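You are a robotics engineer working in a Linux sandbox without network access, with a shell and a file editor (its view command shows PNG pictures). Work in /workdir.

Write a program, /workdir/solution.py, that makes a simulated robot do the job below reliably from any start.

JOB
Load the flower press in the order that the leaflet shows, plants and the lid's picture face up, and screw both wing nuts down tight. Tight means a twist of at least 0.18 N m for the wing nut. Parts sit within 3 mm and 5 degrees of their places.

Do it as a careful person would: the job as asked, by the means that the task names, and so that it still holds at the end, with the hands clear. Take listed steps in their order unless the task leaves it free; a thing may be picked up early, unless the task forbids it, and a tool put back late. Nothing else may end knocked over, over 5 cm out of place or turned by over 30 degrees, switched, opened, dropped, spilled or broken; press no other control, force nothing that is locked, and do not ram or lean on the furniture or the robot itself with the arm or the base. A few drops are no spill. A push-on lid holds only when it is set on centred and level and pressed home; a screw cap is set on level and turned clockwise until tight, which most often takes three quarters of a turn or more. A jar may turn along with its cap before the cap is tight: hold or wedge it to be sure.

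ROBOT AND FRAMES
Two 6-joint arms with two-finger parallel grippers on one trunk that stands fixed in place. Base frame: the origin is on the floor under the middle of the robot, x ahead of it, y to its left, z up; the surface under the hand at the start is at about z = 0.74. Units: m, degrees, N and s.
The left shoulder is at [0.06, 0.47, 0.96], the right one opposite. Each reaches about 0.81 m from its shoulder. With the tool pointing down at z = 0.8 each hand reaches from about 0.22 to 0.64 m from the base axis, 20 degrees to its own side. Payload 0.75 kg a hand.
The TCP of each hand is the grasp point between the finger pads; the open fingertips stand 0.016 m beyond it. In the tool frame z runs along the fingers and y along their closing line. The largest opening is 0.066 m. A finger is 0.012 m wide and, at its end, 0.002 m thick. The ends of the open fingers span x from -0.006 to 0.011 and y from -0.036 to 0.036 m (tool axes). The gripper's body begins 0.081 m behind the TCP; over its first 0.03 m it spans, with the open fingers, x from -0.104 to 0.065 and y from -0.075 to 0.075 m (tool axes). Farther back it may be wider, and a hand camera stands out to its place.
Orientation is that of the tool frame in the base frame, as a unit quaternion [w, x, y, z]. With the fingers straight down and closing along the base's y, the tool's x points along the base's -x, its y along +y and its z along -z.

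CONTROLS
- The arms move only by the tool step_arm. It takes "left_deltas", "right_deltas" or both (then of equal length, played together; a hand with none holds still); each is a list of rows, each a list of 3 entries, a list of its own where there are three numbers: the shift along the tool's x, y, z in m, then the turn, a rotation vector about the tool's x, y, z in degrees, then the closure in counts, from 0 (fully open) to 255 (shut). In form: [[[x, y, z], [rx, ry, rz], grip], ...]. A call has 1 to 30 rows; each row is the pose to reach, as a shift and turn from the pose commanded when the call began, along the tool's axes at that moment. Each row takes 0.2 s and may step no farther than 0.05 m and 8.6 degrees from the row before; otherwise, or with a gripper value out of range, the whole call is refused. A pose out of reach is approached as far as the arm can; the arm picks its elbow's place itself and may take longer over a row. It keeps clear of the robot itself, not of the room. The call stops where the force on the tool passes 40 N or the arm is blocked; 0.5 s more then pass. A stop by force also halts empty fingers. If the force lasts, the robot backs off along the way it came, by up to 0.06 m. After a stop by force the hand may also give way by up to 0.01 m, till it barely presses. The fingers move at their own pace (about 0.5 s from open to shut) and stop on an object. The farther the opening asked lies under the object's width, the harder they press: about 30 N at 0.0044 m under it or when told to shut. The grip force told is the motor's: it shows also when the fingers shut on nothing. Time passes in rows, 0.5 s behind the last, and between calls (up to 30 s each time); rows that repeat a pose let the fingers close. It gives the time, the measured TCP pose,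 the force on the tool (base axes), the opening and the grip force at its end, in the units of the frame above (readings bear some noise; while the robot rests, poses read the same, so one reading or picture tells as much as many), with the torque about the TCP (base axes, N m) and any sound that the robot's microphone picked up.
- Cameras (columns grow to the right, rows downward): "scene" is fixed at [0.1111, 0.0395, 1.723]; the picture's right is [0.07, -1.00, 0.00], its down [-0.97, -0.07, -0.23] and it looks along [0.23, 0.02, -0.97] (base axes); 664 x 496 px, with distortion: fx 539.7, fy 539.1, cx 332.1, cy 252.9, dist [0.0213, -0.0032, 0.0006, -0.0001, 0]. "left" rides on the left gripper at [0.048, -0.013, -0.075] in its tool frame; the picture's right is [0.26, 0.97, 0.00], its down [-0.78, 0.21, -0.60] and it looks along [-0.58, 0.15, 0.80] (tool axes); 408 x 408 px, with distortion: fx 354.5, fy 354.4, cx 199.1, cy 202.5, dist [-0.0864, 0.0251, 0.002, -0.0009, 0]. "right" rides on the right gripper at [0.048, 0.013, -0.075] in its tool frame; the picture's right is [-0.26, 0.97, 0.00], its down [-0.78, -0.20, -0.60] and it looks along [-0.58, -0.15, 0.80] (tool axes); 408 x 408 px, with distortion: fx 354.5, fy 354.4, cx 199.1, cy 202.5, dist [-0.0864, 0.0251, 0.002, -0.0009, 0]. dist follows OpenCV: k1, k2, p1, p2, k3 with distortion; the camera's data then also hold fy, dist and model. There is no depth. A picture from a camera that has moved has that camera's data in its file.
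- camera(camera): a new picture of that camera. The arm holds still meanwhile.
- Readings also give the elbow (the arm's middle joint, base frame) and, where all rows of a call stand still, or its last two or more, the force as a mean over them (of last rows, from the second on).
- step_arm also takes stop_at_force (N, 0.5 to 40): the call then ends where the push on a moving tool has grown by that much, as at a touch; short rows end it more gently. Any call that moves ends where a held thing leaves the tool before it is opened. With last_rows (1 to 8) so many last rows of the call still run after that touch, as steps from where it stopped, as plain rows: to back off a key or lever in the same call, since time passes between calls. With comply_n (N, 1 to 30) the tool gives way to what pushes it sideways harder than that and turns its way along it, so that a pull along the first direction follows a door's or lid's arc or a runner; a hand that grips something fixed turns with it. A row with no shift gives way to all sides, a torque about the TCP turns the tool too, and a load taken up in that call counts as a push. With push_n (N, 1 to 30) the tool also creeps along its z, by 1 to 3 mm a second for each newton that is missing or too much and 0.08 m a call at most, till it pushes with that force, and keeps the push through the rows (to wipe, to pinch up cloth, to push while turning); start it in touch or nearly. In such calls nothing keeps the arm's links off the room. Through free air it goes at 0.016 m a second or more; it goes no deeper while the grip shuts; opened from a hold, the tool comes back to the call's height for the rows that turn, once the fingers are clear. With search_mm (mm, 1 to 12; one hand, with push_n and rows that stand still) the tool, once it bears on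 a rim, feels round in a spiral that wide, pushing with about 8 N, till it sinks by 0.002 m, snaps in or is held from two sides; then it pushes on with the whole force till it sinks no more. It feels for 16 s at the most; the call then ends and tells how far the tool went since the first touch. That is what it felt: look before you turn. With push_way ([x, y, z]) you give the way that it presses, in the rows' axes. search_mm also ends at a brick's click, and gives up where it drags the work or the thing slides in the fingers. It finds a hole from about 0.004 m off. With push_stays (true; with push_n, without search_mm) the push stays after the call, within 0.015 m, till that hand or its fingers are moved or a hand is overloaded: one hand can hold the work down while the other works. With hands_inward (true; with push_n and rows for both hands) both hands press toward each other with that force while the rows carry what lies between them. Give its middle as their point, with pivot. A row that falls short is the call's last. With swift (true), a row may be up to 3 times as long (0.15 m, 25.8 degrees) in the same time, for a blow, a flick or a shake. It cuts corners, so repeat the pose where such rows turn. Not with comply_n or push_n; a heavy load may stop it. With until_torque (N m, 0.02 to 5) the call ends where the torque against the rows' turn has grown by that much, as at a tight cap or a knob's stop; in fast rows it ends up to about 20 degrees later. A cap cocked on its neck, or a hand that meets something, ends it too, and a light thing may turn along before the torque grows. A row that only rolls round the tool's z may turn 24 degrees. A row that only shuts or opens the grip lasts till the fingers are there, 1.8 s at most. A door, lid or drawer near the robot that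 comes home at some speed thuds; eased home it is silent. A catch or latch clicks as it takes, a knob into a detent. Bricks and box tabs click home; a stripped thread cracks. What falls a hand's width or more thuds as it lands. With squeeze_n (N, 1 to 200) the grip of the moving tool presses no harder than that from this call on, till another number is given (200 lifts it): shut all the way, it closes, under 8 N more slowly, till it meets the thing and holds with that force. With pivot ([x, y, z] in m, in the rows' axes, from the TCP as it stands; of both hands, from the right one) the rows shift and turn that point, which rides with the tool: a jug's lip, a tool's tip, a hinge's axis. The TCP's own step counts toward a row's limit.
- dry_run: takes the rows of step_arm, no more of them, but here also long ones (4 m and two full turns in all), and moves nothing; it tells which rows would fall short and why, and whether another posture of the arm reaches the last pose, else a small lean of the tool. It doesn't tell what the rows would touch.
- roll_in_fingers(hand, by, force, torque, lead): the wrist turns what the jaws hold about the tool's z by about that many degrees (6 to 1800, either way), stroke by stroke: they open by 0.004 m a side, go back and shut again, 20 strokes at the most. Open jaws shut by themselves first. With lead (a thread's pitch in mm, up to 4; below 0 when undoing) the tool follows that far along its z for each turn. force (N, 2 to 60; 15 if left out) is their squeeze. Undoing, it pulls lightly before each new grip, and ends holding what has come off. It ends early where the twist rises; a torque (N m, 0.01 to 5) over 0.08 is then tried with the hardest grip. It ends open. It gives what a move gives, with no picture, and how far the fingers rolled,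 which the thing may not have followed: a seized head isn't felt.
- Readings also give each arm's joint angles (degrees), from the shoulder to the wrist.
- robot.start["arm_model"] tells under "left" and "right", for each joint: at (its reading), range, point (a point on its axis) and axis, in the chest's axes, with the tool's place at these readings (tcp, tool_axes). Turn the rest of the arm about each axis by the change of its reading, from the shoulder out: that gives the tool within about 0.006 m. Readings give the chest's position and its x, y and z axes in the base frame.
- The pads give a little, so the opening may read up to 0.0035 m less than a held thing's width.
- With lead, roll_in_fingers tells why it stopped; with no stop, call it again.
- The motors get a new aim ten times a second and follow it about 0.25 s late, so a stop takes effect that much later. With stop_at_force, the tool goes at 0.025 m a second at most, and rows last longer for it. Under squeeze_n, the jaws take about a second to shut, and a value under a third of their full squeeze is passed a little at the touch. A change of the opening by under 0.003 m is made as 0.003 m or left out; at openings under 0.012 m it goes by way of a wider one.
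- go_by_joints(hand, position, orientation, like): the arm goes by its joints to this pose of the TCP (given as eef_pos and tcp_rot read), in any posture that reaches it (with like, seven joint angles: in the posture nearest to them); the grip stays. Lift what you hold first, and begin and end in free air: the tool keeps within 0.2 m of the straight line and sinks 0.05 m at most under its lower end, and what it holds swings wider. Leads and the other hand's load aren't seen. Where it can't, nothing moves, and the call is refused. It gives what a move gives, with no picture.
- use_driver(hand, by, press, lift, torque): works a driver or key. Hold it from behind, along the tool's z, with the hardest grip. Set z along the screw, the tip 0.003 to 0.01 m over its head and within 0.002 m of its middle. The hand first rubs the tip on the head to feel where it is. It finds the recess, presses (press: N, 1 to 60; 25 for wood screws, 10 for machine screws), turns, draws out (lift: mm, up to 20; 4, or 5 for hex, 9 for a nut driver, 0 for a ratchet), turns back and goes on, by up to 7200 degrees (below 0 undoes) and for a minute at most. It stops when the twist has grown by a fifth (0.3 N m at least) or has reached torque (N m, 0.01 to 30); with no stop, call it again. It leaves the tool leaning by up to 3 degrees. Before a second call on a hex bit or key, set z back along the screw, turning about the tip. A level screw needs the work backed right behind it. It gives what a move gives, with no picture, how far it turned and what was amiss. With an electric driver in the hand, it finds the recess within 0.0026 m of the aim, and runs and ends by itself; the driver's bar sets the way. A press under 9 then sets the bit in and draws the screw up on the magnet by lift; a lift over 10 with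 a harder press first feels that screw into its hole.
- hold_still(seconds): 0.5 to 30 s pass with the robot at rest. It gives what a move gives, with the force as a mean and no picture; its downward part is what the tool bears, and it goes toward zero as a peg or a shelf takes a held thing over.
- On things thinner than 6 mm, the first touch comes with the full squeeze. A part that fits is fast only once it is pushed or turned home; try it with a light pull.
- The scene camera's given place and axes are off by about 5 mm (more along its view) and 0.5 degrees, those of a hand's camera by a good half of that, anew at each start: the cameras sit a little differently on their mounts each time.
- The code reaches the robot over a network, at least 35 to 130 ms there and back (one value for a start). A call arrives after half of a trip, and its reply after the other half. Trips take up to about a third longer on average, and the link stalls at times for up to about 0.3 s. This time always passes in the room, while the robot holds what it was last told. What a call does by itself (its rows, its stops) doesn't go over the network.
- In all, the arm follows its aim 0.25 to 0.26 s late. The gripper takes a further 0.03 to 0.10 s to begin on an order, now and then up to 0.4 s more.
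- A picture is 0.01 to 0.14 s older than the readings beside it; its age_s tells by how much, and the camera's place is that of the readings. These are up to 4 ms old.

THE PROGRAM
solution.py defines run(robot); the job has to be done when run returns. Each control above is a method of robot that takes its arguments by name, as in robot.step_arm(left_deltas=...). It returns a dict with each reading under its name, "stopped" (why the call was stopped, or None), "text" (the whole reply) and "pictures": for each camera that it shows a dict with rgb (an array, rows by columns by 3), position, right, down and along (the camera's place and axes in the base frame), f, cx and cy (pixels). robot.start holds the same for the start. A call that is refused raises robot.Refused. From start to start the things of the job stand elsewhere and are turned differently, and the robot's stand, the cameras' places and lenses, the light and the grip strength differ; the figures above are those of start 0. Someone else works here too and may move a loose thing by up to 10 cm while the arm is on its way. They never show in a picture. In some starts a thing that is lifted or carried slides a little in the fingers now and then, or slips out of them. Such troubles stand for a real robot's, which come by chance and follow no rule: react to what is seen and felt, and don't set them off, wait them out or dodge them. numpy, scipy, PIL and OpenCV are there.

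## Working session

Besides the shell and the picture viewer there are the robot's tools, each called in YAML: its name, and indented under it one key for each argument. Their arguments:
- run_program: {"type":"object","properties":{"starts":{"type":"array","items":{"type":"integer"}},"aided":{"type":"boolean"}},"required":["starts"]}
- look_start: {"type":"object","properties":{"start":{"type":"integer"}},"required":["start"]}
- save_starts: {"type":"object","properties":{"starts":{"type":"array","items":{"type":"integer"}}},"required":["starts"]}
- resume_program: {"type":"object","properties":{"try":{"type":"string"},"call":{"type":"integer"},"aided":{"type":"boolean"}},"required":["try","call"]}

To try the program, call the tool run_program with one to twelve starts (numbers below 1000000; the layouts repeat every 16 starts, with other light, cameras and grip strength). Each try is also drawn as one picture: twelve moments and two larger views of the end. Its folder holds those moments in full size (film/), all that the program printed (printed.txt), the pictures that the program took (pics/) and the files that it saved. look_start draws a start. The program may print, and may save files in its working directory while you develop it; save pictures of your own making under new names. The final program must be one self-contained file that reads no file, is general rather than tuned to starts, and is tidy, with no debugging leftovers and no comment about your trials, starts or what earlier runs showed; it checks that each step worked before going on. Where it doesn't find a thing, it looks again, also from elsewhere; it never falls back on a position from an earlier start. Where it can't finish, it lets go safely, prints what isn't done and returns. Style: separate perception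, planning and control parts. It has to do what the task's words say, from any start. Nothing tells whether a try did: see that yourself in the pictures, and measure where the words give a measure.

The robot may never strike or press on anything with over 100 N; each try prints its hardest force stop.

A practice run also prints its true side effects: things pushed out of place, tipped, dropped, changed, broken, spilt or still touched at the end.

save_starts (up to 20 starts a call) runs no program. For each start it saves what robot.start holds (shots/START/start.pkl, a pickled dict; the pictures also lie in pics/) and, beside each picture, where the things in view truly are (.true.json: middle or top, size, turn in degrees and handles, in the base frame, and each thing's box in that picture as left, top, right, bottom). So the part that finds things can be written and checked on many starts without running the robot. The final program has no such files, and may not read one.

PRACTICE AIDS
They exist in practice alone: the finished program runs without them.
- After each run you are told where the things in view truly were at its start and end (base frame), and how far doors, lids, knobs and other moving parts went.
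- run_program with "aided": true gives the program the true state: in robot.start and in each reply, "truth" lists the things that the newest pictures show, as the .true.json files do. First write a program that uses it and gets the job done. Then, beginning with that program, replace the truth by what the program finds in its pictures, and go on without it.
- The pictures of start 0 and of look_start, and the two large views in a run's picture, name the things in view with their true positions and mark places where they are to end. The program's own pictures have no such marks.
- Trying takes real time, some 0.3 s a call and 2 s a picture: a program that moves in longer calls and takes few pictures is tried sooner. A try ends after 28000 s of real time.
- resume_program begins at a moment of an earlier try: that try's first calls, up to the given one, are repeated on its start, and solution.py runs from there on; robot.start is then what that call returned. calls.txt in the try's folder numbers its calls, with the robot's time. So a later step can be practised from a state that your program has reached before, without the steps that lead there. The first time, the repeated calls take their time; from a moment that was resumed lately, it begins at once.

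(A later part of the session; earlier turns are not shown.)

```bash
cd /workdir; cat src/57_plan_nuts.py src/80_skills.py
```

```text
# ======================================================================================================
# Planning III: how to stand a nut up, which hand turns it, and where the press stands for that
# ======================================================================================================

WINGS_WIDTH, HUB_WIDTH, LEEWAY = 0.040, 0.012, 0.010
TURNING_REACH = 0.575  # up to here, seen from above, a hand works well straight down
LANE = 0.030  # so far the press can slide toward either row of rests


def pad_margin(points):
    """How far points of the tool frame lie inside the rim of the finger pads."""
    back = FINGERTIP[2] - points[..., 2]
    return np.minimum(back, 0.00575 + 0.18 * back - np.abs(points[..., 0] - FINGERTIP[0]))


def tool_axes(closing, lean):
    along = rotation(closing * lean) @ unit(closing * closing[2] - UP)
    return np.c_[np.cross(closing, along), closing, along]


def tip_grip(room, pose, axes):
    """A tool pose that closes on both wing tips of a nut, as well inside the pads as the floor lets it."""
    tips, across = apply(pose, NUT.TIPS), unit(np.cross(axes[:, 1], UP))
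    down = unit(axes[:, 1] * axes[2, 1] - UP)
    offsets = np.array([a * across + d * down for a in range(-8, 9) for d in np.arange(0, 9, 0.25)]) * MM
    origins = tips.mean(0) - axes @ FINGERTIP + offsets
    ends = [(x, side * (WINGS_WIDTH / 2 + y), 0.016) for x in (-0.002, 0.0095) for side in (-1, 1)
            for y in (0, LEEWAY / 2 + 0.002)]
    corners = (origins[:, None] + ends @ axes.T).reshape(-1, 3)
    clear = (corners[:, 2] - floor(room.slabs, corners, MM)).reshape(len(origins), -1).min(1) > 0.3 * MM
    margins = np.where(clear, pad_margin((tips - origins[:, None]) @ axes).min(1), -1)
    best = (np.minimum(margins, 0.0055) - 0.01 * np.linalg.norm(offsets, axis=1)).argmax()
    return frame(axes, origins[best]), margins[best]


def workable(room, tool, width):
    """The cost of working at a tool pose with the fingers a little wider than this, or None if that cannot be."""
    postures = working_postures(room.hand, tool, 0.04)
    if postures and room.fits(postures[0], width + LEEWAY, 0.1 * MM) and room.fits(postures[1], width + LEEWAY):
        return 0.5 * room.hand.kinematics.strain(postures[0]) + (slant(tool @ DOWN) / (35 * DEG)) ** 2
    return None


def wing_grips(room, pose):
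    """Workable grips on a nut's wing tips."""
    grips, wings = [], pose[:3, 0]
    slope = np.arcsin(wings[2])
    slopes = {slope - np.clip(slope, -ease, ease) for ease in (0, 7 * DEG, 14 * DEG)} if abs(slope) > 4 * DEG else {0}
    for sign, lean in itertools.product((1, -1), range(-54, 55, 6)):
        closings = [sign * (np.cos(s) * unit(wings * [1, 1, 0]) + np.sin(s) * UP) for s in slopes]
        tool, margin = max((tip_grip(room, pose, tool_axes(c, lean * DEG)) for c in closings), key=lambda g: g[1])
        cost = workable(room, tool, WINGS_WIDTH) if margin > -0.3 * MM else None
        if cost is not None:
            grips.append(Grip(room.side, inverse(pose) @ tool, None, WINGS_WIDTH, cost + 2 / (1 + margin / MM)))
    return grips


def hub_grips(room, pose):
    """Workable grips on a nut's hub: on its flanks if it stands; if it lies, on its two ends above the wings."""
    standing = slant(pose) < 10 * DEG
    closing, width = (pose[:3, 1], HUB_WIDTH + 0.004) if standing else (pose[:3, 2], HUB_WIDTH)
    grips = []
    for sign, lean in itertools.product((1, -1), range(-40, 41, 10)) if abs(closing[2]) < 0.55 else ():
        axes = tool_axes(sign * closing, lean * DEG)
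        fingertip = apply(pose, (0, 0, HUB_WIDTH / 2)) + (0.001 if standing else -0.003) * axes[:, 2]
        tool = frame(axes, fingertip - axes @ FINGERTIP)
        cost = workable(room, tool, width)
        if cost is not None and (standing or abs(axes[:, 0] @ pose[:3, 1]) < 0.35):
            grips.append(Grip(room.side, inverse(pose) @ tool, None, width, cost + 4))
    return grips


def free_spots(room):
    """Level places, beside the lane of the press, where a nut has room around it."""
    others = [thing.pose()[:3, 3] for thing in room.scene.loose("nut") if thing not in room.ignore]
    spots = []
    for x, y in itertools.product((-0.2, -0.14, -0.085, 0, 0.085, 0.14, 0.2), (-0.21, -0.175, -0.131, -0.087)):
        around = apply(room.scene.kit(), np.r_[[[x, y, 0]], ring(0.0125, 8) + [x, y, 0]])
        heights = floor(room.slabs, around)
        level = np.ptp(heights) < 0.5 * MM and heights[0] < REST_Z + 0.5 * MM
        if level and floor(room.slabs, around, 0.008).max() < heights[0] + 0.5 * MM:
            spot = np.r_[around[0, :2], heights[0]]
            if all(np.linalg.norm(other - spot) > 0.06 for other in others):
                spots.append(spot)
    return spots


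def resting_on(spot, attitude):
    """The pose of a nut in this attitude that just touches the floor, with its middle over a spot."""
    middle = attitude[:3, :3] @ NUT.middle
    return frame(attitude[:3, :3], spot - [middle[0], middle[1], apply(attitude, NUT.corners)[:, 2].min()])


def nut_goals(room, turner):
    """Poses in which to leave a nut, each with its cost.

    Best is upright within the reach of the hand that is to turn it; a nut that leans a little drops onto its foot.
    Failing that, it is left lying where, and how, it is easiest to stand up.
    """
    goals = []
    for spot in free_spots(room):
        reach = room.scene.hands[turner].distance(spot)
        cost = 2 * abs(reach - 0.42) + (3 + 20 * (reach - TURNING_REACH)) * (reach > TURNING_REACH - 0.015)
        narrow = spot[2] > BOARD_Z + MM
        for yaw, lean in itertools.product(range(0, 360, 20), (0, 10, -10, 20, -20, 28, -28)):
            attitude = turn(z=yaw * DEG) @ turn(x=lean * DEG)
            goals.append((cost + (lean / (10 if narrow else 14)) ** 2 + narrow, resting_on(spot, attitude)))
        outward = spot - room.hand.kinematics.shoulder
        for yaw, lean in itertools.product((0, 180, 30, -30, 150, 210), (90, -90)) if not narrow else ():
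            attitude = turn(z=np.arctan2(outward[1], outward[0]) + yaw * DEG) @ turn(x=lean * DEG)
            goals.append((12 + 4 * abs(room.hand.distance(spot) - 0.42) + abs(np.sin(yaw * DEG)),
                          resting_on(spot, attitude)))
    return goals


def plan_set_down(room, grips, turner):
    """The cheapest of some grips on a nut together with a goal for it, or None."""
    costs, goals = map(np.array, zip(*nut_goals(room, turner)))
    pairs = []
    for grip in grips:
        leans = np.arccos(np.clip(-(goals @ grip.tool)[:, 2, 2], -1, 1))
        pairs += [(grip.cost + costs[i] + (leans[i] / (35 * DEG)) ** 2, grip, goals[i])
                  for i in np.flatnonzero(leans < 62 * DEG)]
    for cost, grip, goal in sorted(pairs, key=lambda pair: pair[0]):
        tool = raised(goal @ grip.tool, MM)
        if room.hand.posture(tool, margin=1.0) is not None and workable(room, tool, grip.width) is not None:
            return Grip(room.side, grip.tool, goal, grip.width, cost)
    return None


def plan_nut_move(scene, nut, turner):
    """The next pick and place on the way to having a nut upright for the hand that is to turn it, or None."""
    rooms = [Room(scene, side, ignore=[nut], other_arm=False) for side in SIDES]
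    plans = [plan_set_down(room, wing_grips(room, nut.pose()) + hub_grips(room, nut.pose()), turner) for room in rooms]
    return min(filter(None, plans), key=lambda grip: grip.cost, default=None)


def turning_grips(side):
    """The two grips from straight above on the wing tips of an upright nut."""
    return [Grip(side, shift(z=0.005) @ turn(z=yaw) @ DOWN @ frame(origin=-FINGERTIP), width=WINGS_WIDTH)
            for yaw in (np.pi / 2, -np.pi / 2)]


def plan_nut_pick(scene, nut, side):
    """The grip with which a hand takes a loose nut to a bolt; None unless it stands upright beside the lane."""
    room, pose = Room(scene, side, ignore=[nut], other_arm=False), nut.pose()
    if slant(pose) > 6 * DEG or abs(apply(inverse(scene.kit()), pose[:3, 3])[1]) < 0.075:
        return None
    costs = [(workable(room, pose @ grip.tool, grip.width), grip) for grip in turning_grips(side)]
    return min((entry for entry in costs if entry[0] is not None), key=lambda entry: entry[0], default=(0, None))[1]


def match_nuts(scene, sides):
    """Loose nuts for these hands to turn, one each: ready ones if there are any, else the nearest."""
    def cost(nuts):
        return sum(scene.hands[side].distance(nut.pose()[:3, 3]) + (not plan_nut_pick(scene, nut, side))
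                   for side, nut in zip(sides, nuts))

    return min(itertools.permutations(scene.loose("nut"), len(sides)), key=cost)


def plan_nut_start(scene, nut, bolt, side):
    """The pose of a held nut on a bolt's tip, in the base's frame, at which the wrist is wound well back."""
    def cost(place):
        q = scene.hands[side].posture(scene.base.pose() @ place @ inverse(nut.local()))
        return np.inf if q is None else abs(q[5] - 135 * DEG)

    return min((shift(*HOLES[bolt, :2], BOLT_Z - BASE_Z) @ turn(z=yaw * DEG) for yaw in range(0, 360, 10)), key=cost)


def plan_wound_grip(scene, nut, side):
    """The grip on a nut that leaves the wrist the longer stroke."""
    def roll(grip):
        q = scene.hands[side].posture(nut.pose() @ grip.tool)
        return -np.inf if q is None else q[5]

    return max(turning_grips(side), key=roll)


def bolt_reach(scene, bolt, side, base):
    return scene.hands[side].distance(apply(base, HOLES[bolt]))


def plan_turning(scene):
    """For each bolt the hand that turns its nut, and the place in the kit's frame where the press stands meanwhile."""
    places = sorted((shift(x, y) for x in np.arange(-13, 14) * 0.01 for y in (0, -LANE / 2, -LANE)),
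                    key=lambda place: np.linalg.norm(place[:3, 3]))

    def excess(bolt, side, place):
        slid = place is not places[0]
        return max(bolt_reach(scene, bolt, side, scene.kit() @ place) - TURNING_REACH + 0.015 * slid, 0)

    def cost(bolts, side, place):
        return np.linalg.norm(place[:3, 3]) + 20 * sum(excess(bolt, side, place) for bolt in bolts)

    options = list(itertools.product(SIDES, places))
    apart = [min(options, key=lambda option: cost([bolt], *option)) for bolt in (0, 1)]
    return [min(options, key=lambda option: cost([0, 1], *option))] * 2 if apart[0][0] == apart[1][0] else apart


def plan_slide(scene, goal):
    """A grip on the lid that slides the press toward a pose, as far as one hand can, or None."""
    lid, start = scene.stack[-1], scene.base.pose()
    for share in (1, 0.5):
        end = nudged(start, twist_to(goal, start) * [share, share, 0, 0, 0, 1])
        grip = plan_carry(scene, lid, [end @ lid.local()], ignore=[scene.base] + scene.stack)
        if grip:
            return grip
    return None


# ======================================================================================================
# Control II: skills, each of which looks whether it has worked
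# ======================================================================================================

SQUEEZE = {"card": 7, "pansy": 4, "fern": 4, "lid": 20, "nut": 15, "hardest": 200}  # N
NUDGE = spread((1.5, 1.5, 0.05), (0.05, 0.05, 0.8))  # how far a lying thing may move unseen
SLIP = spread(1.2, 2)  # and a held one
STILL = np.zeros(6)


class Worker:
    """Looks around, and takes things up and puts them down."""

    def __init__(self, robot):
        self.rig = Rig(robot)
        self.scene, self.arms = self.rig.scene, self.rig.arms
        self.origins = {}  # for each hand that holds something, the tool's pose at which it may let go

    def watch(self, cameras, doubts):
        self.scene.follow([self.rig.view(name) for name in cameras], doubts)

    def park(self, side):
        goal = parking_posture(self.scene, side)
        if np.abs(goal - self.arms[side].hand.q).max() > 4 * DEG:
            self.arms[side].travel(goal)

    def face(self, side, points, distances, elevations, liking=None):
        """Bring a hand's camera to a place from which it sees some points. Tells whether there is such a place."""
        goal = viewpoint(Room(self.scene, side), points, distances, elevations, liking)
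        if goal is not None:
            self.arms[side].travel(goal)
        return goal is not None

    def find_kit(self):
        """Look for the kit from the scene camera, and else from the hands."""
        for camera in ("scene",) + SIDES:
            if camera in SIDES:
                self.face(camera, ring(0.3, 12, BOARD_Z) + [*WORK_MIDDLE, 0], (0.45, 0.5, 0.55), (55, 65, 75))
            view = self.rig.view(camera)
            if self.scene.find_kit(view):
                self.scene.find_resting_plates(self.scene.sight(view))
            if camera in SIDES:
                self.park(camera)
            if self.scene.board:
                return
        raise Trouble("the flower press is not to be seen")

    def survey(self, scatter=0.0):
        """Find everything afresh, from several places; scatter shifts these places at random."""
        scene, sights = self.scene, []

        def look(camera):
            view = self.rig.view(camera)
            if scene.register(view) or not scene.vague(view.camera):
                sights.append(scene.sight(view))

        for side in SIDES:
            self.park(side)
        if not scene.board:
            self.find_kit()
        look("scene")
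        for side in SIDES:
            for points, distances, elevations in survey_views(scene, side, scatter):
                if self.face(side, points, distances, elevations):
                    look(side)
            self.park(side)
        scene.find_press(sights)
        if len(scene.stack) < len(LEAFLET_ORDER):
            scene.find_plates(sights)
        scene.find_nuts(sights)

    def examine(self, nut):
        """Look at a nut closely, from two sides."""
        spot = apply(nut.pose(), NUT.middle)
        side = min(SIDES, key=lambda side: self.scene.hands[side].distance(spot))
        self.park(OTHER[side])
        sights = []

        def apart(camera):
            return sum(-0.3 * abs(np.arccos(camera[:3, 2] @ sight.to_camera[2, :3] * 0.999) - 0.8) for sight in sights)

        for _ in range(2):
            if (self.face(side, spot + ring(0.02, 8), (0.17, 0.21, 0.26), (45, 60, 75), apart)
                    or self.face(side, spot + ring(0.02, 8), (0.3, 0.36), (35, 50), apart)):
                view = self.rig.view(side)
                self.scene.register(view, without=[nut])
                sights.append(self.scene.sight(view))
        self.scene.examine_nut(nut, sights)
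        self.rig.look(side)

    def reach_for(self, thing, grip):
        """Bring the open fingers around a thing, looking at it on the way down."""
        arm, moving = self.arms[grip.side], self.scene.base if thing.holder else thing
        self.park(OTHER[grip.side])
        arm.go_to(raised(thing.pose() @ grip.tool, 0.045))
        arm.set_gap(min(grip.width + LEEWAY, OPEN_GAP))
        self.watch([grip.side, "scene"], {moving: NUDGE})
        arm.move(raised(thing.pose() @ grip.tool, 0.020))
        self.watch([grip.side], {moving: 0.3 * NUDGE})
        arm.move(raised(thing.pose() @ grip.tool, 0.005), 0.004)
        arm.settle(thing.pose() @ grip.tool)
        self.rig.look(grip.side)

    def clasp(self, grip, squeeze):
        self.origins[grip.side] = self.arms[grip.side].hand.pose()
        self.arms[grip.side].set_gap(0, squeeze)
        self.check_hold(grip)

    def check_hold(self, grip):
        if abs(self.arms[grip.side].hand.gap - grip.width) > 0.004:
            raise Trouble("the %s hand does not hold what it should" % grip.side)

    def let_go(self, grip):
        self.arms[grip.side].set_gap(min(grip.width + 0.016, OPEN_GAP))
        self.origins.pop(grip.side, None)

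    def take(self, thing, grip):
        """Lift a loose thing, and see how it sits in the fingers."""
        arm = self.arms[grip.side]
        self.reach_for(thing, grip)
        self.clasp(grip, SQUEEZE[thing.kind])
        thing.put(thing.pose(), spread(2, 6) if thing.kind == "nut" else spread(1.5, 2), arm.hand)
        self.rig.look(grip.side)
        arm.rise(0.045)
        self.check_hold(grip)
        self.watch([grip.side], {thing: SLIP})

    def set_down(self, thing, grip):
        """Lower a held thing until it touches the floor at its goal, and leave it there."""
        arm = self.arms[grip.side]
        arm.go_to(raised(grip.goal @ inverse(thing.local()), 0.04))
        self.check_hold(grip)
        self.watch([grip.side], {thing: SLIP})
        tool = raised(grip.goal @ inverse(thing.local()), MM)
        arm.move(raised(tool, 0.008))
        arm.settle(tool, 2 * MM)
        self.let_go(grip)
        thing.put(grip.goal, spread(3, 10) if thing.kind == "nut" else spread((2, 2, 0.3), (0.3, 0.2, 1.5)))
        arm.rise()
        arm.set_gap(OPEN_GAP)

    def hold_over_bolts(self, thing, grip, place, bores):
        """Bring the bores of a held thing right over the bolts, while the other hand watches.

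        The place is the thing's pose in the base's frame when it is level with the bolts' tips.
        """
        scene, arm, cameras = self.scene, self.arms[grip.side], [OTHER[grip.side], grip.side]

        def tool(height):
            return raised(scene.base.pose() @ place, height) @ inverse(thing.local())

        if np.linalg.norm((tool(0) - arm.hand.pose())[:3, 3]) > 0.02:
            arm.go_to(tool(0.02))
            if not self.face(cameras[0], *watching_view(thing, scene.base.pose() @ place)):
                raise Trouble("the bolts cannot be watched")
        self.check_hold(grip)
        self.watch(cameras, {scene.base: NUDGE, thing: SLIP})
        arm.move(tool(0.007))
        for attempt in range(6):
            arm.home_in(tool(0.0035), apply(thing.local(), bores))
            self.watch(cameras, {thing: 0.25 * SLIP})
            if np.abs(self.misses(thing, place, bores)[:, :2]).max() < (0.5 + 0.1 * attempt) * MM:
                return
        raise Trouble("the %s does not come to rest over the bolts" % thing.kind)

    def misses(self, thing, place, bores):
        return apply(inverse(self.scene.base.pose()) @ thing.pose(), bores) - apply(place, bores)

    def recover(self):
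        """Put back whatever is in the hands, open them and take them up."""
        for side, arm in self.arms.items():
            origin = self.origins.pop(side, None)
            steps = [arm.rise, lambda: arm.go_to(raised(origin, 0.04)), lambda: arm.move(raised(origin, 0.002), 0.004)]
            away = origin is not None and np.linalg.norm((origin - arm.hand.pose())[:3, 3]) > 0.008
            opened = arm.hand.gap + 0.016 if arm.hand.gap > 0.003 else 0.0
            steps = steps * bool(away and opened) + [lambda: arm.set_gap(opened), arm.rise, lambda: arm.set_gap(OPEN_GAP)]
            for step in steps:
                try:
                    step()
                except Trouble as trouble:
                    print("While letting go:", trouble)
            self.scene.pieces = [thing for thing in self.scene.pieces if thing.holder is not arm.hand]
```

```bash
cd /workdir; cat src/90_job.py; cat dev/dbg.py dev/env.py dev/n1.py dev/b1.py dev/build.sh
```

```text
# ======================================================================================================
# The job
# ======================================================================================================

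PITCH = 0.001
SNUG = 0.1  # the growth of the twist, in N m, at which a nut has come down
TIGHT = 0.29  # the twist beyond that of free running to which a nut is tightened; the job asks for 0.18
LAST_ROLL = -90 * DEG  # the wrist's roll at the end of a stroke
PATIENCE = 12


class Job(Worker):
    """Loads the press and closes it, one checked step at a time."""

    def __init__(self, robot):
        super().__init__(robot)
        self.turning, self.examined = None, set()
        self.running_twist = {side: [0.06] for side in SIDES}

    def left_to_do(self):
        """What is not done yet, in the leaflet's order."""
        scene = self.scene
        steps = ["put on the %s" % kind for kind in LEAFLET_ORDER[len(scene.stack):]]
        steps += ["tighten the %s wing nut" % SIDES[bolt] for bolt in (0, 1) if not self.is_tight(bolt)]
        return steps + ["put the press back in its place"] * bool(scene.board and not self.press_at(np.eye(4)))

    def is_tight(self, bolt):
        return bool(self.scene.tight) and self.scene.nut_on(bolt) in self.scene.tight

    def press_at(self, place):
        off = inverse(self.scene.kit() @ place) @ self.scene.base.pose()
        return np.linalg.norm(off[:2, 3]) < 1.6 * MM and abs(heading(off)) < 1.5 * DEG

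    def work(self):
        """Go on until all is done. After a mishap: let go, look around afresh, and carry on from there."""
        for mishaps in range(PATIENCE):
            try:
                self.examined.clear()
                self.survey(scatter=0.04 * bool(mishaps))
                for _ in range(40):
                    if not self.left_to_do():
                        return
                    self.step()
            except Trouble as trouble:
                print("Trying again, as", trouble)
                self.recover()

    def step(self):
        if len(self.scene.stack) < len(LEAFLET_ORDER):
            self.step_plates()
        elif len(self.scene.tight) < 2:
            self.step_nuts()
        else:
            self.slide_press(np.eye(4))

    # ---------------------------------------------------------------------------------------------- plates

    def step_plates(self):
        """Load the next plate, or clear the way for it."""
        scene, kind = self.scene, LEAFLET_ORDER[len(self.scene.stack)]
        on_press = intruders(scene, BASE, scene.top().pose())
        if on_press and on_press[-1].kind == kind and scene.seat(on_press[-1]):
            return
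        plates = [plate for plate in on_press or scene.loose(kind) if plate.kind == kind]
        grips = [(plan_load(scene, plate), plate) for plate in plates if not intruders(scene, plate.shape, plate.pose())]
        if any(grip for grip, _ in grips):
            return self.load(*min((entry for entry in grips if entry[0]), key=lambda entry: entry[0].cost))
        in_the_way = [thing for plate in plates for thing in intruders(scene, plate.shape, plate.pose(), 0.015)]
        askew = [plate for plate in scene.loose(*PLATES) if not on_rest(scene, plate)]
        for thing in on_press + in_the_way + plates + sorted(askew, key=lambda plate: -plate.pose()[2, 3]):
            if self.put_aside(thing):
                return self.survey()
        raise Trouble("the %s is %s" % (kind, "out of reach" if plates else "not to be seen"))

    def put_aside(self, thing):
        """Move a thing out of the way. Tells whether there is a way to do so."""
        if thing.kind == "nut":
            self.examine(thing)
            return self.move_nut(thing, SIDES[0])
        grip = None if intruders(self.scene, thing.shape, thing.pose()) else plan_put_aside(self.scene, thing)
        if grip:
            self.take(thing, grip)
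            self.set_down(thing, grip)
        return bool(grip)

    def load(self, grip, plate):
        """Thread a plate onto the bolts and leave it on the stack."""
        scene, arm, cameras = self.scene, self.arms[grip.side], [OTHER[grip.side], grip.side]
        seat, fall = inverse(scene.base.pose()) @ grip.goal, BOLT_Z - BASE_Z - scene.stack_height()
        place = raised(seat, fall)
        self.take(plate, grip)
        for _ in range(4):
            self.hold_over_bolts(plate, grip, place, HOLES)
            arm.slide(-(0.004 + self.misses(plate, place, HOLES)[:, 2].mean()) * UP, 0.002)
            self.watch(cameras, {plate: SLIP, scene.base: 0.4 * NUDGE})
            misses = self.misses(plate, place, HOLES)
            if misses[:, 2].max() < -1.2 * MM and np.abs(misses[:, :2]).max() < 2 * MM:
                break
            arm.slide(0.010 * UP)
        else:
            raise Trouble("the %s does not go onto the bolts" % plate.kind)
        room_for_fingers = max(-apply(grip.tool, FINGERTIP)[2] - plate.shape.thickness + 0.003, 0.002)
        arm.slide(min(room_for_fingers - fall - misses[:, 2].mean(), 0) * UP, 0.003)
        self.let_go(grip)
        plate.put(scene.base.pose() @ seat, spread((1.2, 1.2, 1.5), (0.5, 0.5, 0.6)))
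        arm.rise()
        self.watch(cameras, {plate: STILL, scene.base: NUDGE})
        if not scene.seat(plate):
            raise Trouble("the %s does not lie flat on the stack" % plate.kind)

    # ------------------------------------------------------------------------------------------------ nuts

    def step_nuts(self):
        """Stand the loose nuts up for their bolts; then put the next one on and screw it down."""
        scene = self.scene
        self.turning = self.turning or plan_turning(scene)
        for nut in scene.loose("nut"):
            if nut not in self.examined:
                self.examined.add(nut)
                return self.examine(nut)
        bare = [bolt for bolt in (0, 1) if not scene.nut_on(bolt)]
        if len(scene.loose("nut")) < len(bare):
            raise Trouble("a wing nut is not to be seen")
        nuts = dict(zip(bare, match_nuts(scene, [self.turning[bolt][0] for bolt in bare])))
        for bolt, nut in nuts.items():
            if not plan_nut_pick(scene, nut, self.turning[bolt][0]):
                if not self.move_nut(nut, self.turning[bolt][0]):
                    raise Trouble("a wing nut is out of reach")
                return None
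        bolt = next(bolt for bolt in sorted((0, 1), key=lambda bolt: bolt in bare) if not self.is_tight(bolt))
        side, place = self.turning[bolt]
        if bolt_reach(scene, bolt, side, scene.base.pose()) > TURNING_REACH + 0.005:
            return self.slide_press(place)
        if bolt in bare:
            self.start_nut(nuts[bolt], bolt, side)
        return self.screw_down(bolt, side)

    def move_nut(self, nut, turner):
        """One pick and place toward having a nut upright for the hand that is to turn it. Tells if there is one."""
        grip = plan_nut_move(self.scene, nut, turner)
        if grip:
            self.take(nut, grip)
            as_held = Grip(grip.side, inverse(nut.local()), None, grip.width)
            grip = plan_set_down(Room(self.scene, grip.side, other_arm=False), [as_held], turner)
            if not grip:
                raise Trouble("a wing nut has turned in the fingers")
            self.set_down(nut, grip)
            self.examined.discard(nut)
        return bool(grip)

    def start_nut(self, nut, bolt, side):
        """Put a nut on its bolt, and turn it under a light push until the thread has taken."""
        scene, arm, bore = self.scene, self.arms[side], np.zeros((1, 3))
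        grip = plan_nut_pick(scene, nut, side)
        self.take(nut, grip)
        place = plan_nut_start(scene, nut, bolt, side)
        for _ in range(4):
            self.hold_over_bolts(nut, grip, place, bore)
            arm.slide(-(0.003 + self.misses(nut, place, bore)[0, 2]) * UP, 0.0015)
            self.watch([OTHER[side], side], {nut: SLIP, scene.base: 0.4 * NUDGE})
            if np.linalg.norm(self.misses(nut, place, bore)[0, :2]) < 1.2 * MM:
                break
            arm.slide(0.008 * UP)
        else:
            raise Trouble("the nut does not go onto its bolt")
        self.park(OTHER[side])
        arm.swing(arm.hand.q[5] - LAST_ROLL, apply(arm.hand.pose(), FINGERTIP) - PITCH / 2 * UP, 4 * DEG, push=0.004)
        self.check_hold(grip)
        pose = nut.pose()
        self.let_go(grip)
        scene.mount(nut, bolt, pose)

    def grip_wings(self, nut, side):
        """Bring the open fingers around the wings of a nut on its bolt, with the wrist wound back."""
        arm = self.arms[side]
        grip = plan_wound_grip(self.scene, nut, side)
        if np.linalg.norm(apply(arm.hand.pose(), FINGERTIP) - nut.pose()[:3, 3]) > 0.015:
            self.reach_for(nut, grip)
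        else:
            self.watch([side], {self.scene.base: 1.5 * NUDGE, nut: STILL})
            goal = nut.pose() @ grip.tool
            arm.swing(arm.hand.q[5] - arm.postures([goal])[0][5], apply(goal, FINGERTIP), 7 * DEG)
        self.watch([side], {self.scene.base: 0.3 * NUDGE, nut: STILL})
        error = twist_to(nut.pose() @ grip.tool, arm.hand.pose())
        if np.linalg.norm(error[:3]) > 1.5 * MM or abs(error[5]) > 3 * DEG:
            arm.settle(nut.pose() @ grip.tool)
        return grip

    def screw_down(self, bolt, side):
        """Turn a nut down stroke by stroke until it is tight."""
        scene, arm, nut = self.scene, self.arms[side], self.scene.nut_on(bolt)
        for _ in range(24):
            grip = self.grip_wings(nut, side)
            self.clasp(grip, SQUEEZE["nut"])
            in_hand = inverse(arm.hand.pose()) @ nut.pose()
            tight = self.stroke(side) and self.tighten(grip)
            self.check_hold(grip)
            pose = arm.hand.pose() @ in_hand
            self.let_go(grip)
            pose[2, 3] = nut.pose()[2, 3] - PITCH / 2
            scene.mount(nut, bolt, pose)
            if tight:
                arm.rise()
                arm.set_gap(OPEN_GAP)
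                self.watch([side, "scene"], {scene.base: 5 * NUDGE, nut: STILL})
                if nut.local()[2, 3] > scene.stack_height() + 2 * MM:
                    raise Trouble("the nut binds before it is down")
                return scene.tight.append(nut)
        raise Trouble("the nut does not get tight")

    def stroke(self, side):
        """Turn the held nut as far as the wrist goes. Tells whether it has begun to resist."""
        arm = self.arms[side]
        try:
            arm.swing(arm.hand.q[5] - LAST_ROLL, apply(arm.hand.pose(), FINGERTIP) - PITCH / 2 * UP, 4 * DEG,
                      until_torque=SNUG)
        except Stopped:
            return True
        self.running_twist[side].append(arm.twist())
        return arm.twist() > np.median(self.running_twist[side]) + SNUG

    def tighten(self, grip):
        """Turn the held nut on in small steps, with the hardest grip. Tells whether the twist was reached."""
        arm = self.arms[grip.side]
        arm.set_gap(0, SQUEEZE["hardest"])
        free, gap, twists = np.median(self.running_twist[grip.side]), arm.hand.gap, [0.0]
        while arm.hand.q[5] > -160 * DEG and arm.hand.gap > gap - 0.5 * MM and len(twists) < 40:
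            arm.roll(4 * DEG)
            twists.append(arm.twist() - free)
            if np.mean(twists[-2:]) > TIGHT:
                return True
        return False

    def slide_press(self, place):
        """Take the press by its lid and slide it toward a place in the kit's frame, straightening it first."""
        scene, lid = self.scene, self.scene.stack[-1]
        grip = plan_slide(scene, scene.kit() @ place)
        if not grip:
            raise Trouble("the press is out of reach")
        arm = self.arms[grip.side]
        self.reach_for(lid, grip)
        self.clasp(grip, 1.5 * SQUEEZE["lid"])
        self.origins.pop(grip.side)
        x, y = apply(inverse(scene.kit()), scene.base.pose()[:3, 3])[:2]
        straight, end = scene.kit() @ shift(x, np.clip(y, -LANE, LANE)), grip.goal @ inverse(lid.local())
        tool = inverse(scene.base.pose()) @ arm.hand.pose()
        for pose in (straight, end):
            arm.move(raised(pose @ tool, MM), 0.005)
            scene.move_press(arm.hand.pose() @ inverse(tool), 3)
        arm.settle(end @ tool, 0.8 * MM)
        scene.move_press(arm.hand.pose() @ inverse(tool), 2)
        self.let_go(grip)
        arm.rise()
        self.watch([grip.side, "scene"], {scene.base: STILL})


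def run(robot):
    job = Job(robot)
    job.work()
    for side in SIDES:
        try:
            job.park(side)
        except Trouble as trouble:
            print("While clearing the hands:", trouble)
    left = job.left_to_do()
    print("Not done: %s." % "; ".join(left) if left else "The press is loaded and both wing nuts are tight.")


# ---------------- debugging aids
import pickle, time, traceback
np.set_printoptions(precision=1, suppress=True, linewidth=200)
KIND={'corrugated card':'card','pansy blotter':'pansy','fern blotter':'fern','flower press lid':'lid','wing nut':'nut','flower press base':'base'}
def md(t): return t/spread(1,1)
DBG=dict(n=0,truth=None,calls=0,save=True,depth=0,t=0)
def log(*a):
    with open('log.txt','a') as f: print('%4d %4.0f'%(DBG['calls'],DBG['t']),' '*DBG['depth'],*a,file=f)
_print=print
def print(*a,**k):
    _print(*a,**k)
    if not k: log('PRINT',*a)
def draw(view,fit=None,sc=2):
    im=cv2.resize((255*(view.image[:,:,::-1]/255)**.75).astype(np.uint8),None,fx=sc,fy=sc,interpolation=cv2.INTER_CUBIC)
    for e in (fit.edges if fit else []):
        if not len(e.points): continue
        u=view.project(apply(e.thing.pose(),e.points))
        for q,o in zip(u,fit.agreeing[e.thing]): cv2.circle(im,tuple(np.round(((q+.5)*sc-.5)*16).astype(int)),14,(255,255,0) if o else (255,0,255),-1,cv2.LINE_AA,4)
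    return im
def _view(self,name):
    r=self.robot.camera(camera=name);DBG['calls']+=1;t=r.get('truth');DBG['truth']=(t['things'] if isinstance(t,dict) else t) or []
    v=View(r['pictures'][name],self.scene.cameras[name]);v.name=name;DBG['n']+=1;v.n=DBG['calls'];v.truth=DBG['truth'];return v
Rig.view=_view
_call=Rig.call
def call(self,name,**a):
    DBG['calls']+=1;r=_call(self,name,**a);DBG['t']=r['time_s'];return r
Rig.call=call
def vs_truth(sc,things,T):
    out=[];b=[t for t in T if t['name']=='flower press board']
    off=np.r_[np.array(b[0]['centre'][:2])-sc.board.pose()[:2,3],0] if b else DBG.get('off',np.zeros(3));DBG['off']=off
    for p in things:
        c=apply(p.pose(),NUT.middle if p.kind=='nut' else (0,0,.011) if p.kind=='base' else (0,0,-p.shape.thickness/2))+off
        C=[t for t in T if KIND.get(t['name'])==p.kind]
        if not C: continue
        t=min(C,key=lambda t:np.linalg.norm(t['centre']-c))
        out.append('%s%s y%.0f t%.0f/%d'%(p.kind,((c-t['centre'])/MM).round().astype(int),wrapped(heading(p.pose())-t['yaw']*DEG,np.pi)/DEG,slant(p.pose())/DEG,t['tilt']))
    return ' '.join(out)
_reg=Scene.register
def reg(self,view,*a,**k):
    f=_reg(self,view,*a,**k)
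    log('pic',view.name,'FAILED' if f is None else '%.2f %d | '%f.share()+' '.join('%s %d/%d'%(t.kind,*c) for t,c in f.support.items() if c[1]>14 and t.kind not in('rest','board')))
    if DBG['save']: cv2.imwrite('v%04d_%s.jpg'%(view.n,view.name),draw(view,f,1.5),[cv2.IMWRITE_JPEG_QUALITY,85])
    return f
Scene.register=reg
_follow=Scene.follow
def follow(self,views,doubts):
    try: _follow(self,views,doubts)
    finally:
        if views[0].truth: log('  vs',vs_truth(self,doubts,[t for v in views for t in v.truth]))
Scene.follow=follow
class _P(pickle.Pickler):
    def persistent_id(self,o):
        for k,v in _SH.items():
            if o is v: return k
        if isinstance(o,type) and globals().get(o.__name__) is o and o.__module__==Scene.__module__: return o.__name__
_SH=dict(NUT=NUT,BASE=BASE,BOARD=BOARD,REST=REST,**{'PLATES["%s"]'%k:v for k,v in PLATES.items()})
class _U(pickle.Unpickler):
    def persistent_load(self,k): return eval(k,globals())
def dump(job,name):
    with open(name+'.pkl','wb') as f: _P(f).dump((job.scene,{s:(a.command,a.bias,a.closure) for s,a in job.arms.items()},{k:v for k,v in job.__dict__.items() if k not in('rig','scene','arms')},DBG['calls']))
def short(a):
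    if isinstance(a,Thing): return '%s@%s'%(a.kind,(a.pose()[:3,3]/MM).round().astype(int))+(' t%.0f'%(slant(a.pose())/DEG))
    if isinstance(a,Grip): return 'grip(%s w%.0f lean%.0f x%.0f c%.1f)'%(a.side,a.width/MM,slant(a.tool@DOWN)/DEG,apply(a.tool,FINGERTIP)[0]/MM,a.cost)+('->%s t%.0f lean%.0f'%((a.goal[:3,3]/MM).round().astype(int),slant(a.goal)/DEG,slant(a.goal@a.tool@DOWN)/DEG) if a.goal is not None else '')
    if isinstance(a,np.ndarray): return str(a[:3,3]/MM) if a.shape==(4,4) else ''
    return str(a) if isinstance(a,(str,int,float,bool,np.bool_)) else ''
def traced(cls,*names):
    for name in names:
        def wrap(fn,name):
            def f(self,*a,**k):
                log(name.upper(),*[short(x) for x in a]);DBG['depth']+=2
                try: r=fn(self,*a,**k)
                except Trouble as e:
                    log('!!',str(e)[:200]);raise
                finally: DBG['depth']-=2
                if name in('survey','examine'):
                    log('=>',*[short(p) for p in [self.scene.base]+self.scene.pieces if p not in self.scene.stack and (name=='survey' or p is a[0])])
                    if DBG['truth']: log('  vs',vs_truth(self.scene,[p for p in self.scene.pieces if p not in self.scene.stack and (name=='survey' or p is a[0])],DBG.get('scene_truth',[])if name=='survey' else DBG['truth']))
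                if name in('_search','seat','stroke','tighten','find_press'): log('->',r)
                return r
            return f
        setattr(cls,name,wrap(getattr(cls,name),name))
traced(Worker,'survey','examine','take','set_down','hold_over_bolts','recover')
traced(Job,'load','move_nut','start_nut','screw_down','stroke','tighten','slide_press','put_aside')
traced(Scene,'_search','seat','find_press')
_v2=Rig.view
def _view2(self,name):
    v=_v2(self,name)
    if name=='scene': DBG['scene_truth']=v.truth
    return v
Rig.view=_view2
_misses=Worker.misses
def misses(self,*a):
    m=_misses(self,*a);log('miss',m.ravel()/MM);return m
Worker.misses=misses
_twist=Arm.twist
def twist(self):
    t=_twist(self)
    if DBG.get('tw')!=DBG['calls']: DBG['tw']=DBG['calls'];log('twist %.2f roll %.0f gap %.1f'%(t,self.hand.q[5]/DEG,self.hand.gap/MM),self.rig.reply[self.side+'_ft_force'])
    return t
Arm.twist=twist
_step=Job.step
def step(self):
    dump(self,'s%04d'%DBG['calls']);t0=time.time();_step(self)
Job.step=step
_send=Arm.send
def send(self,poses,**o):
    try: _send(self,poses,**o)
    finally:
        r=self.rig.reply;extra=' '.join(l for l in r['text'].split('\n') if not l.startswith(('left_','right_','time_s','chest','left joints allow','right joints allow')))[:300]
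        with open('moves.txt','a') as f: f.write('%d %s n%d q %s cmd-q %s F %s gap %.1f %s\n'%(DBG['calls'],self.side[0],len(poses),self.hand.q/DEG,(self.kinematics.posture(poses[-1])-self.hand.q)/DEG,r[self.side+'_ft_force'],self.hand.gap*1000,extra))
        if extra.strip(): log('TEXT',extra[:200])
Arm.send=send
_run=run
def run(robot):
    t0=time.time()
    try: _run(robot)
    except Exception: print(traceback.format_exc()[-900:])
    print('calls',DBG['calls'],'robot s %.0f'%DBG['t'],'real s %.0f'%(time.time()-t0))
def resume_from(path):
    def init(self,robot):
        self.rig=rig=Rig.__new__(Rig);rig.robot=robot;rig.scene,A,rest,DBG['calls']=_U(open(path,'rb')).load();rig.reply=robot.start;rig.arms={s:Arm(rig,s) for s in SIDES}
        for s,a in rig.arms.items(): a.command,a.bias,a.closure=A[s]
        self.scene,self.arms=rig.scene,rig.arms;self.__dict__.update(rest);keep=set(self.examined);survey=Job.survey
        def once(self,*a,**k): Job.survey=survey;self.examined|=keep
        Job.survey=once
    Job.__init__=init
import glob,pickle,sys,time,os
import numpy as np
for f in sorted(glob.glob('/workdir/src/*.py')): exec(compile(open(f).read(),f,'exec'))
np.set_printoptions(precision=2,suppress=True,linewidth=220)
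KIND={'corrugated card':'card','pansy blotter':'pansy','fern blotter':'fern','flower press lid':'lid'}
def things_of(t): return t['things'] if isinstance(t,dict) else t
def data(s): return pickle.load(open(glob.glob(f'/workdir/runs/011_start{s}/data.pkl')[0],'rb'))
STARTS=[0,1,2,4,5,6,8,9,13,14,15,40]
def draw(view,fit=None,sc=2,box=None):
    im=cv2.resize((255*(view.image[:,:,::-1]/255)**.75).astype(np.uint8),None,fx=sc,fy=sc,interpolation=cv2.INTER_CUBIC)
    for e in (fit.edges if fit else []):
        if not len(e.points): continue
        u=view.project(apply(e.thing.pose(),e.points));ok=e.found&(abs(e.misses(view.camera.pose(),e.thing.pose()))<1)
        for q,o in zip(u,ok): cv2.circle(im,tuple(np.round(((q+.5)*sc-.5)*16).astype(int)),14,(255,255,0) if o else (255,0,255),-1,cv2.LINE_AA,4)
    return im
def sheet(ims,cols,out='/workdir/view/m.png'):
    H=max(i.shape[0] for i in ims);W=max(i.shape[1] for i in ims);M=np.zeros(((len(ims)+cols-1)//cols*H,cols*W,3),np.uint8)
    for k,i in enumerate(ims): M[k//cols*H:k//cols*H+i.shape[0],k%cols*W:k%cols*W+i.shape[1]]=i
    cv2.imwrite(out,M)
def md(t): return t/spread(1,1)
class _U(pickle.Unpickler):
    def persistent_load(self,k): return eval(k,globals())
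def load(p): return _U(open(p,'rb')).load()
exec(open('/workdir/dev/env.py').read())
import json
def layout(s):
    st=pickle.load(open(f'/workdir/shots/{s}/start.pkl','rb'));T=json.load(open(f'/workdir/shots/{s}/pics/000_scene.true.json'))['things']
    sc=Scene(st);b=[t for t in T if t['name']=='flower press base'][0];pose=shift(*b['centre'][:2],BASE_Z)@turn(z=-np.pi/2)
    sc.board=Thing(sc.belief,pose@BOARD_PLACE,spread(1,1),shape=BOARD,kind='board');ob=inverse(BOARD_PLACE)
    sc.base=Thing(sc.belief,ob,spread(1,1),sc.board,BASE,'base');sc.fixtures=[sc.board,sc.base]+[Thing(sc.belief,ob@p,None,sc.board,REST,'rest') for p in REST_PLACES]
    return sc,T
def stacked(s):
    sc,T=layout(s)
    for k in LEAFLET_ORDER: assert sc.seat(sc._add(k,sc.kit()@shift(z=sc.stack_height()+PLATES[k].thickness),spread(1,1)))
    return sc,[t for t in T if t['name']=='wing nut']
if __name__=='__main__':
 if sys.argv[1]=='turn':
  for s in range(16):
    sc,_=stacked(s);P=plan_turning(sc);out=str(s)
    for b,(side,pl) in enumerate(P):
        out+=' | %s %s r%.3f'%(side[0],pl[:2,3],bolt_reach(sc,b,side,sc.kit()@pl))
        if pl[:2,3].any():
            g=plan_slide(sc,sc.kit()@pl);out+=' NONE' if g is None else ' (%s lean%.0f x%.0f %s)'%(g.side[0],slant(g.tool@DOWN)/DEG,apply(g.tool,FINGERTIP)[0]/MM,(inverse(sc.kit())@g.goal)[:2,3])
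    print(out)
 else:
  for s,N in pickle.load(open('/workdir/dev/nutposes.pkl','rb'))[:-2]:
    sc,_=stacked(s);c=apply(N,NUT.corners);d=(floor(sc.slabs(),c)-c[:,2]).max();N=raised(N,d if abs(d)<.002 else 0)
    P=plan_turning(sc);turner=P[int(N[1,3]<sc.kit()[1,3])][0]
    n=sc._add('nut',N,spread(1,1));out='%d tilt %d %s:'%(s,slant(N)/DEG,turner[0]);t0=time.time()
    for k in range(4):
        if plan_nut_pick(sc,n,turner): out+=' OK';break
        g=plan_nut_move(sc,n,turner)
        if g is None: out+=' NONE';break
        out+=' | %s w%d m%.1f pick %d place %d rest %d %s'%(g.side[0],g.width*1000,pad_margin(apply(inverse(g.tool),NUT.TIPS)).min()*1000,slant(n.pose()@g.tool@DOWN)/DEG,slant(g.goal@g.tool@DOWN)/DEG,slant(g.goal)/DEG,((inverse(sc.kit())@g.goal)[:3,3]*1000).round())
        spot=np.r_[apply(g.goal,NUT.middle)[:2],apply(g.goal,NUT.corners)[:,2].min()]
        n.put(resting_on(spot,turn(z=heading(g.goal)) if slant(g.goal)<.6 else frame(g.goal[:3,:3])@turn(x=np.sign(g.goal[2,1])*6*DEG)@turn(z=11*DEG)),spread(1,1))
    print(out,'%.1fs'%(time.time()-t0))
exec(open('/workdir/dev/env.py').read())
import re,collections
D=pickle.load(open('/workdir/runs/031_start6/body.pkl','rb'));st=pickle.load(open('/workdir/shots/6/start.pkl','rb'));sc=Scene(st)
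print(collections.Counter(re.sub(r'[\d.]+','N',(re.search(r'\(row \d+: ([^;]*)',d[3]) or [0,d[3][:40]])[1]) for d in D))
S=[]
for s,Q,qo,t in D:
    m=re.search(r'\(row (\d+): ([^;]*); short by ([\d.]+)',t)
    if m and 'body' not in m[2]: continue
    r=int(m[1])-1 if m else None
    S.append((s,Q[r] if m else None,Q[:r] if m else Q,qo,float(m[3]) if m else 0))
def gaps(s,q,qo,B):
    h=sc.hands[s];P=h.parts(q);o=sc.hands[OTHER[s]].parts(qo)
    g=[clearance(B,skin([p])) for p in P];pts=skin(P)
    return np.array(g),min(clearance(P,skin(o)),clearance(o,pts))
B=[(box((-.3,.17),(-.7,.7),(.6,.833)),np.eye(4))]
if __name__=='__main__':
  hit=[(gaps(s,q,qo,B),sh,s,q) for s,q,_,qo,sh in S if q is not None];print(len(hit),len(S))
  for (g,o),sh,s,q in sorted(hit,key=lambda e:-e[0][0].min())[:45]:
    k=sc.hands[s].kinematics;T,pts,_=k.chain(q);print(s[0],(g*1000).round(),'other %.0f short %.0f'%(o*1000,sh*1000),'wrist',(pts[4]*1000).round(),'tcp',(T[:3,3]*1000).round(),(q/DEG).round())
  ok=np.array([gaps(s,Q[-1],qo,B)[0] for s,_,Q,qo,_ in S if len(Q)>8]);print('ok percentiles',np.percentile(ok.min(1),[0,2,5,10,25])*1000, ok.min(0)*1000)
#!/bin/bash
# usage: build.sh [extra dev files...]
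cd /workdir; cat src/*.py "$@" > solution.py; python3 -c "import ast;ast.parse(open('/workdir/solution.py').read())" && wc -l solution.py
```

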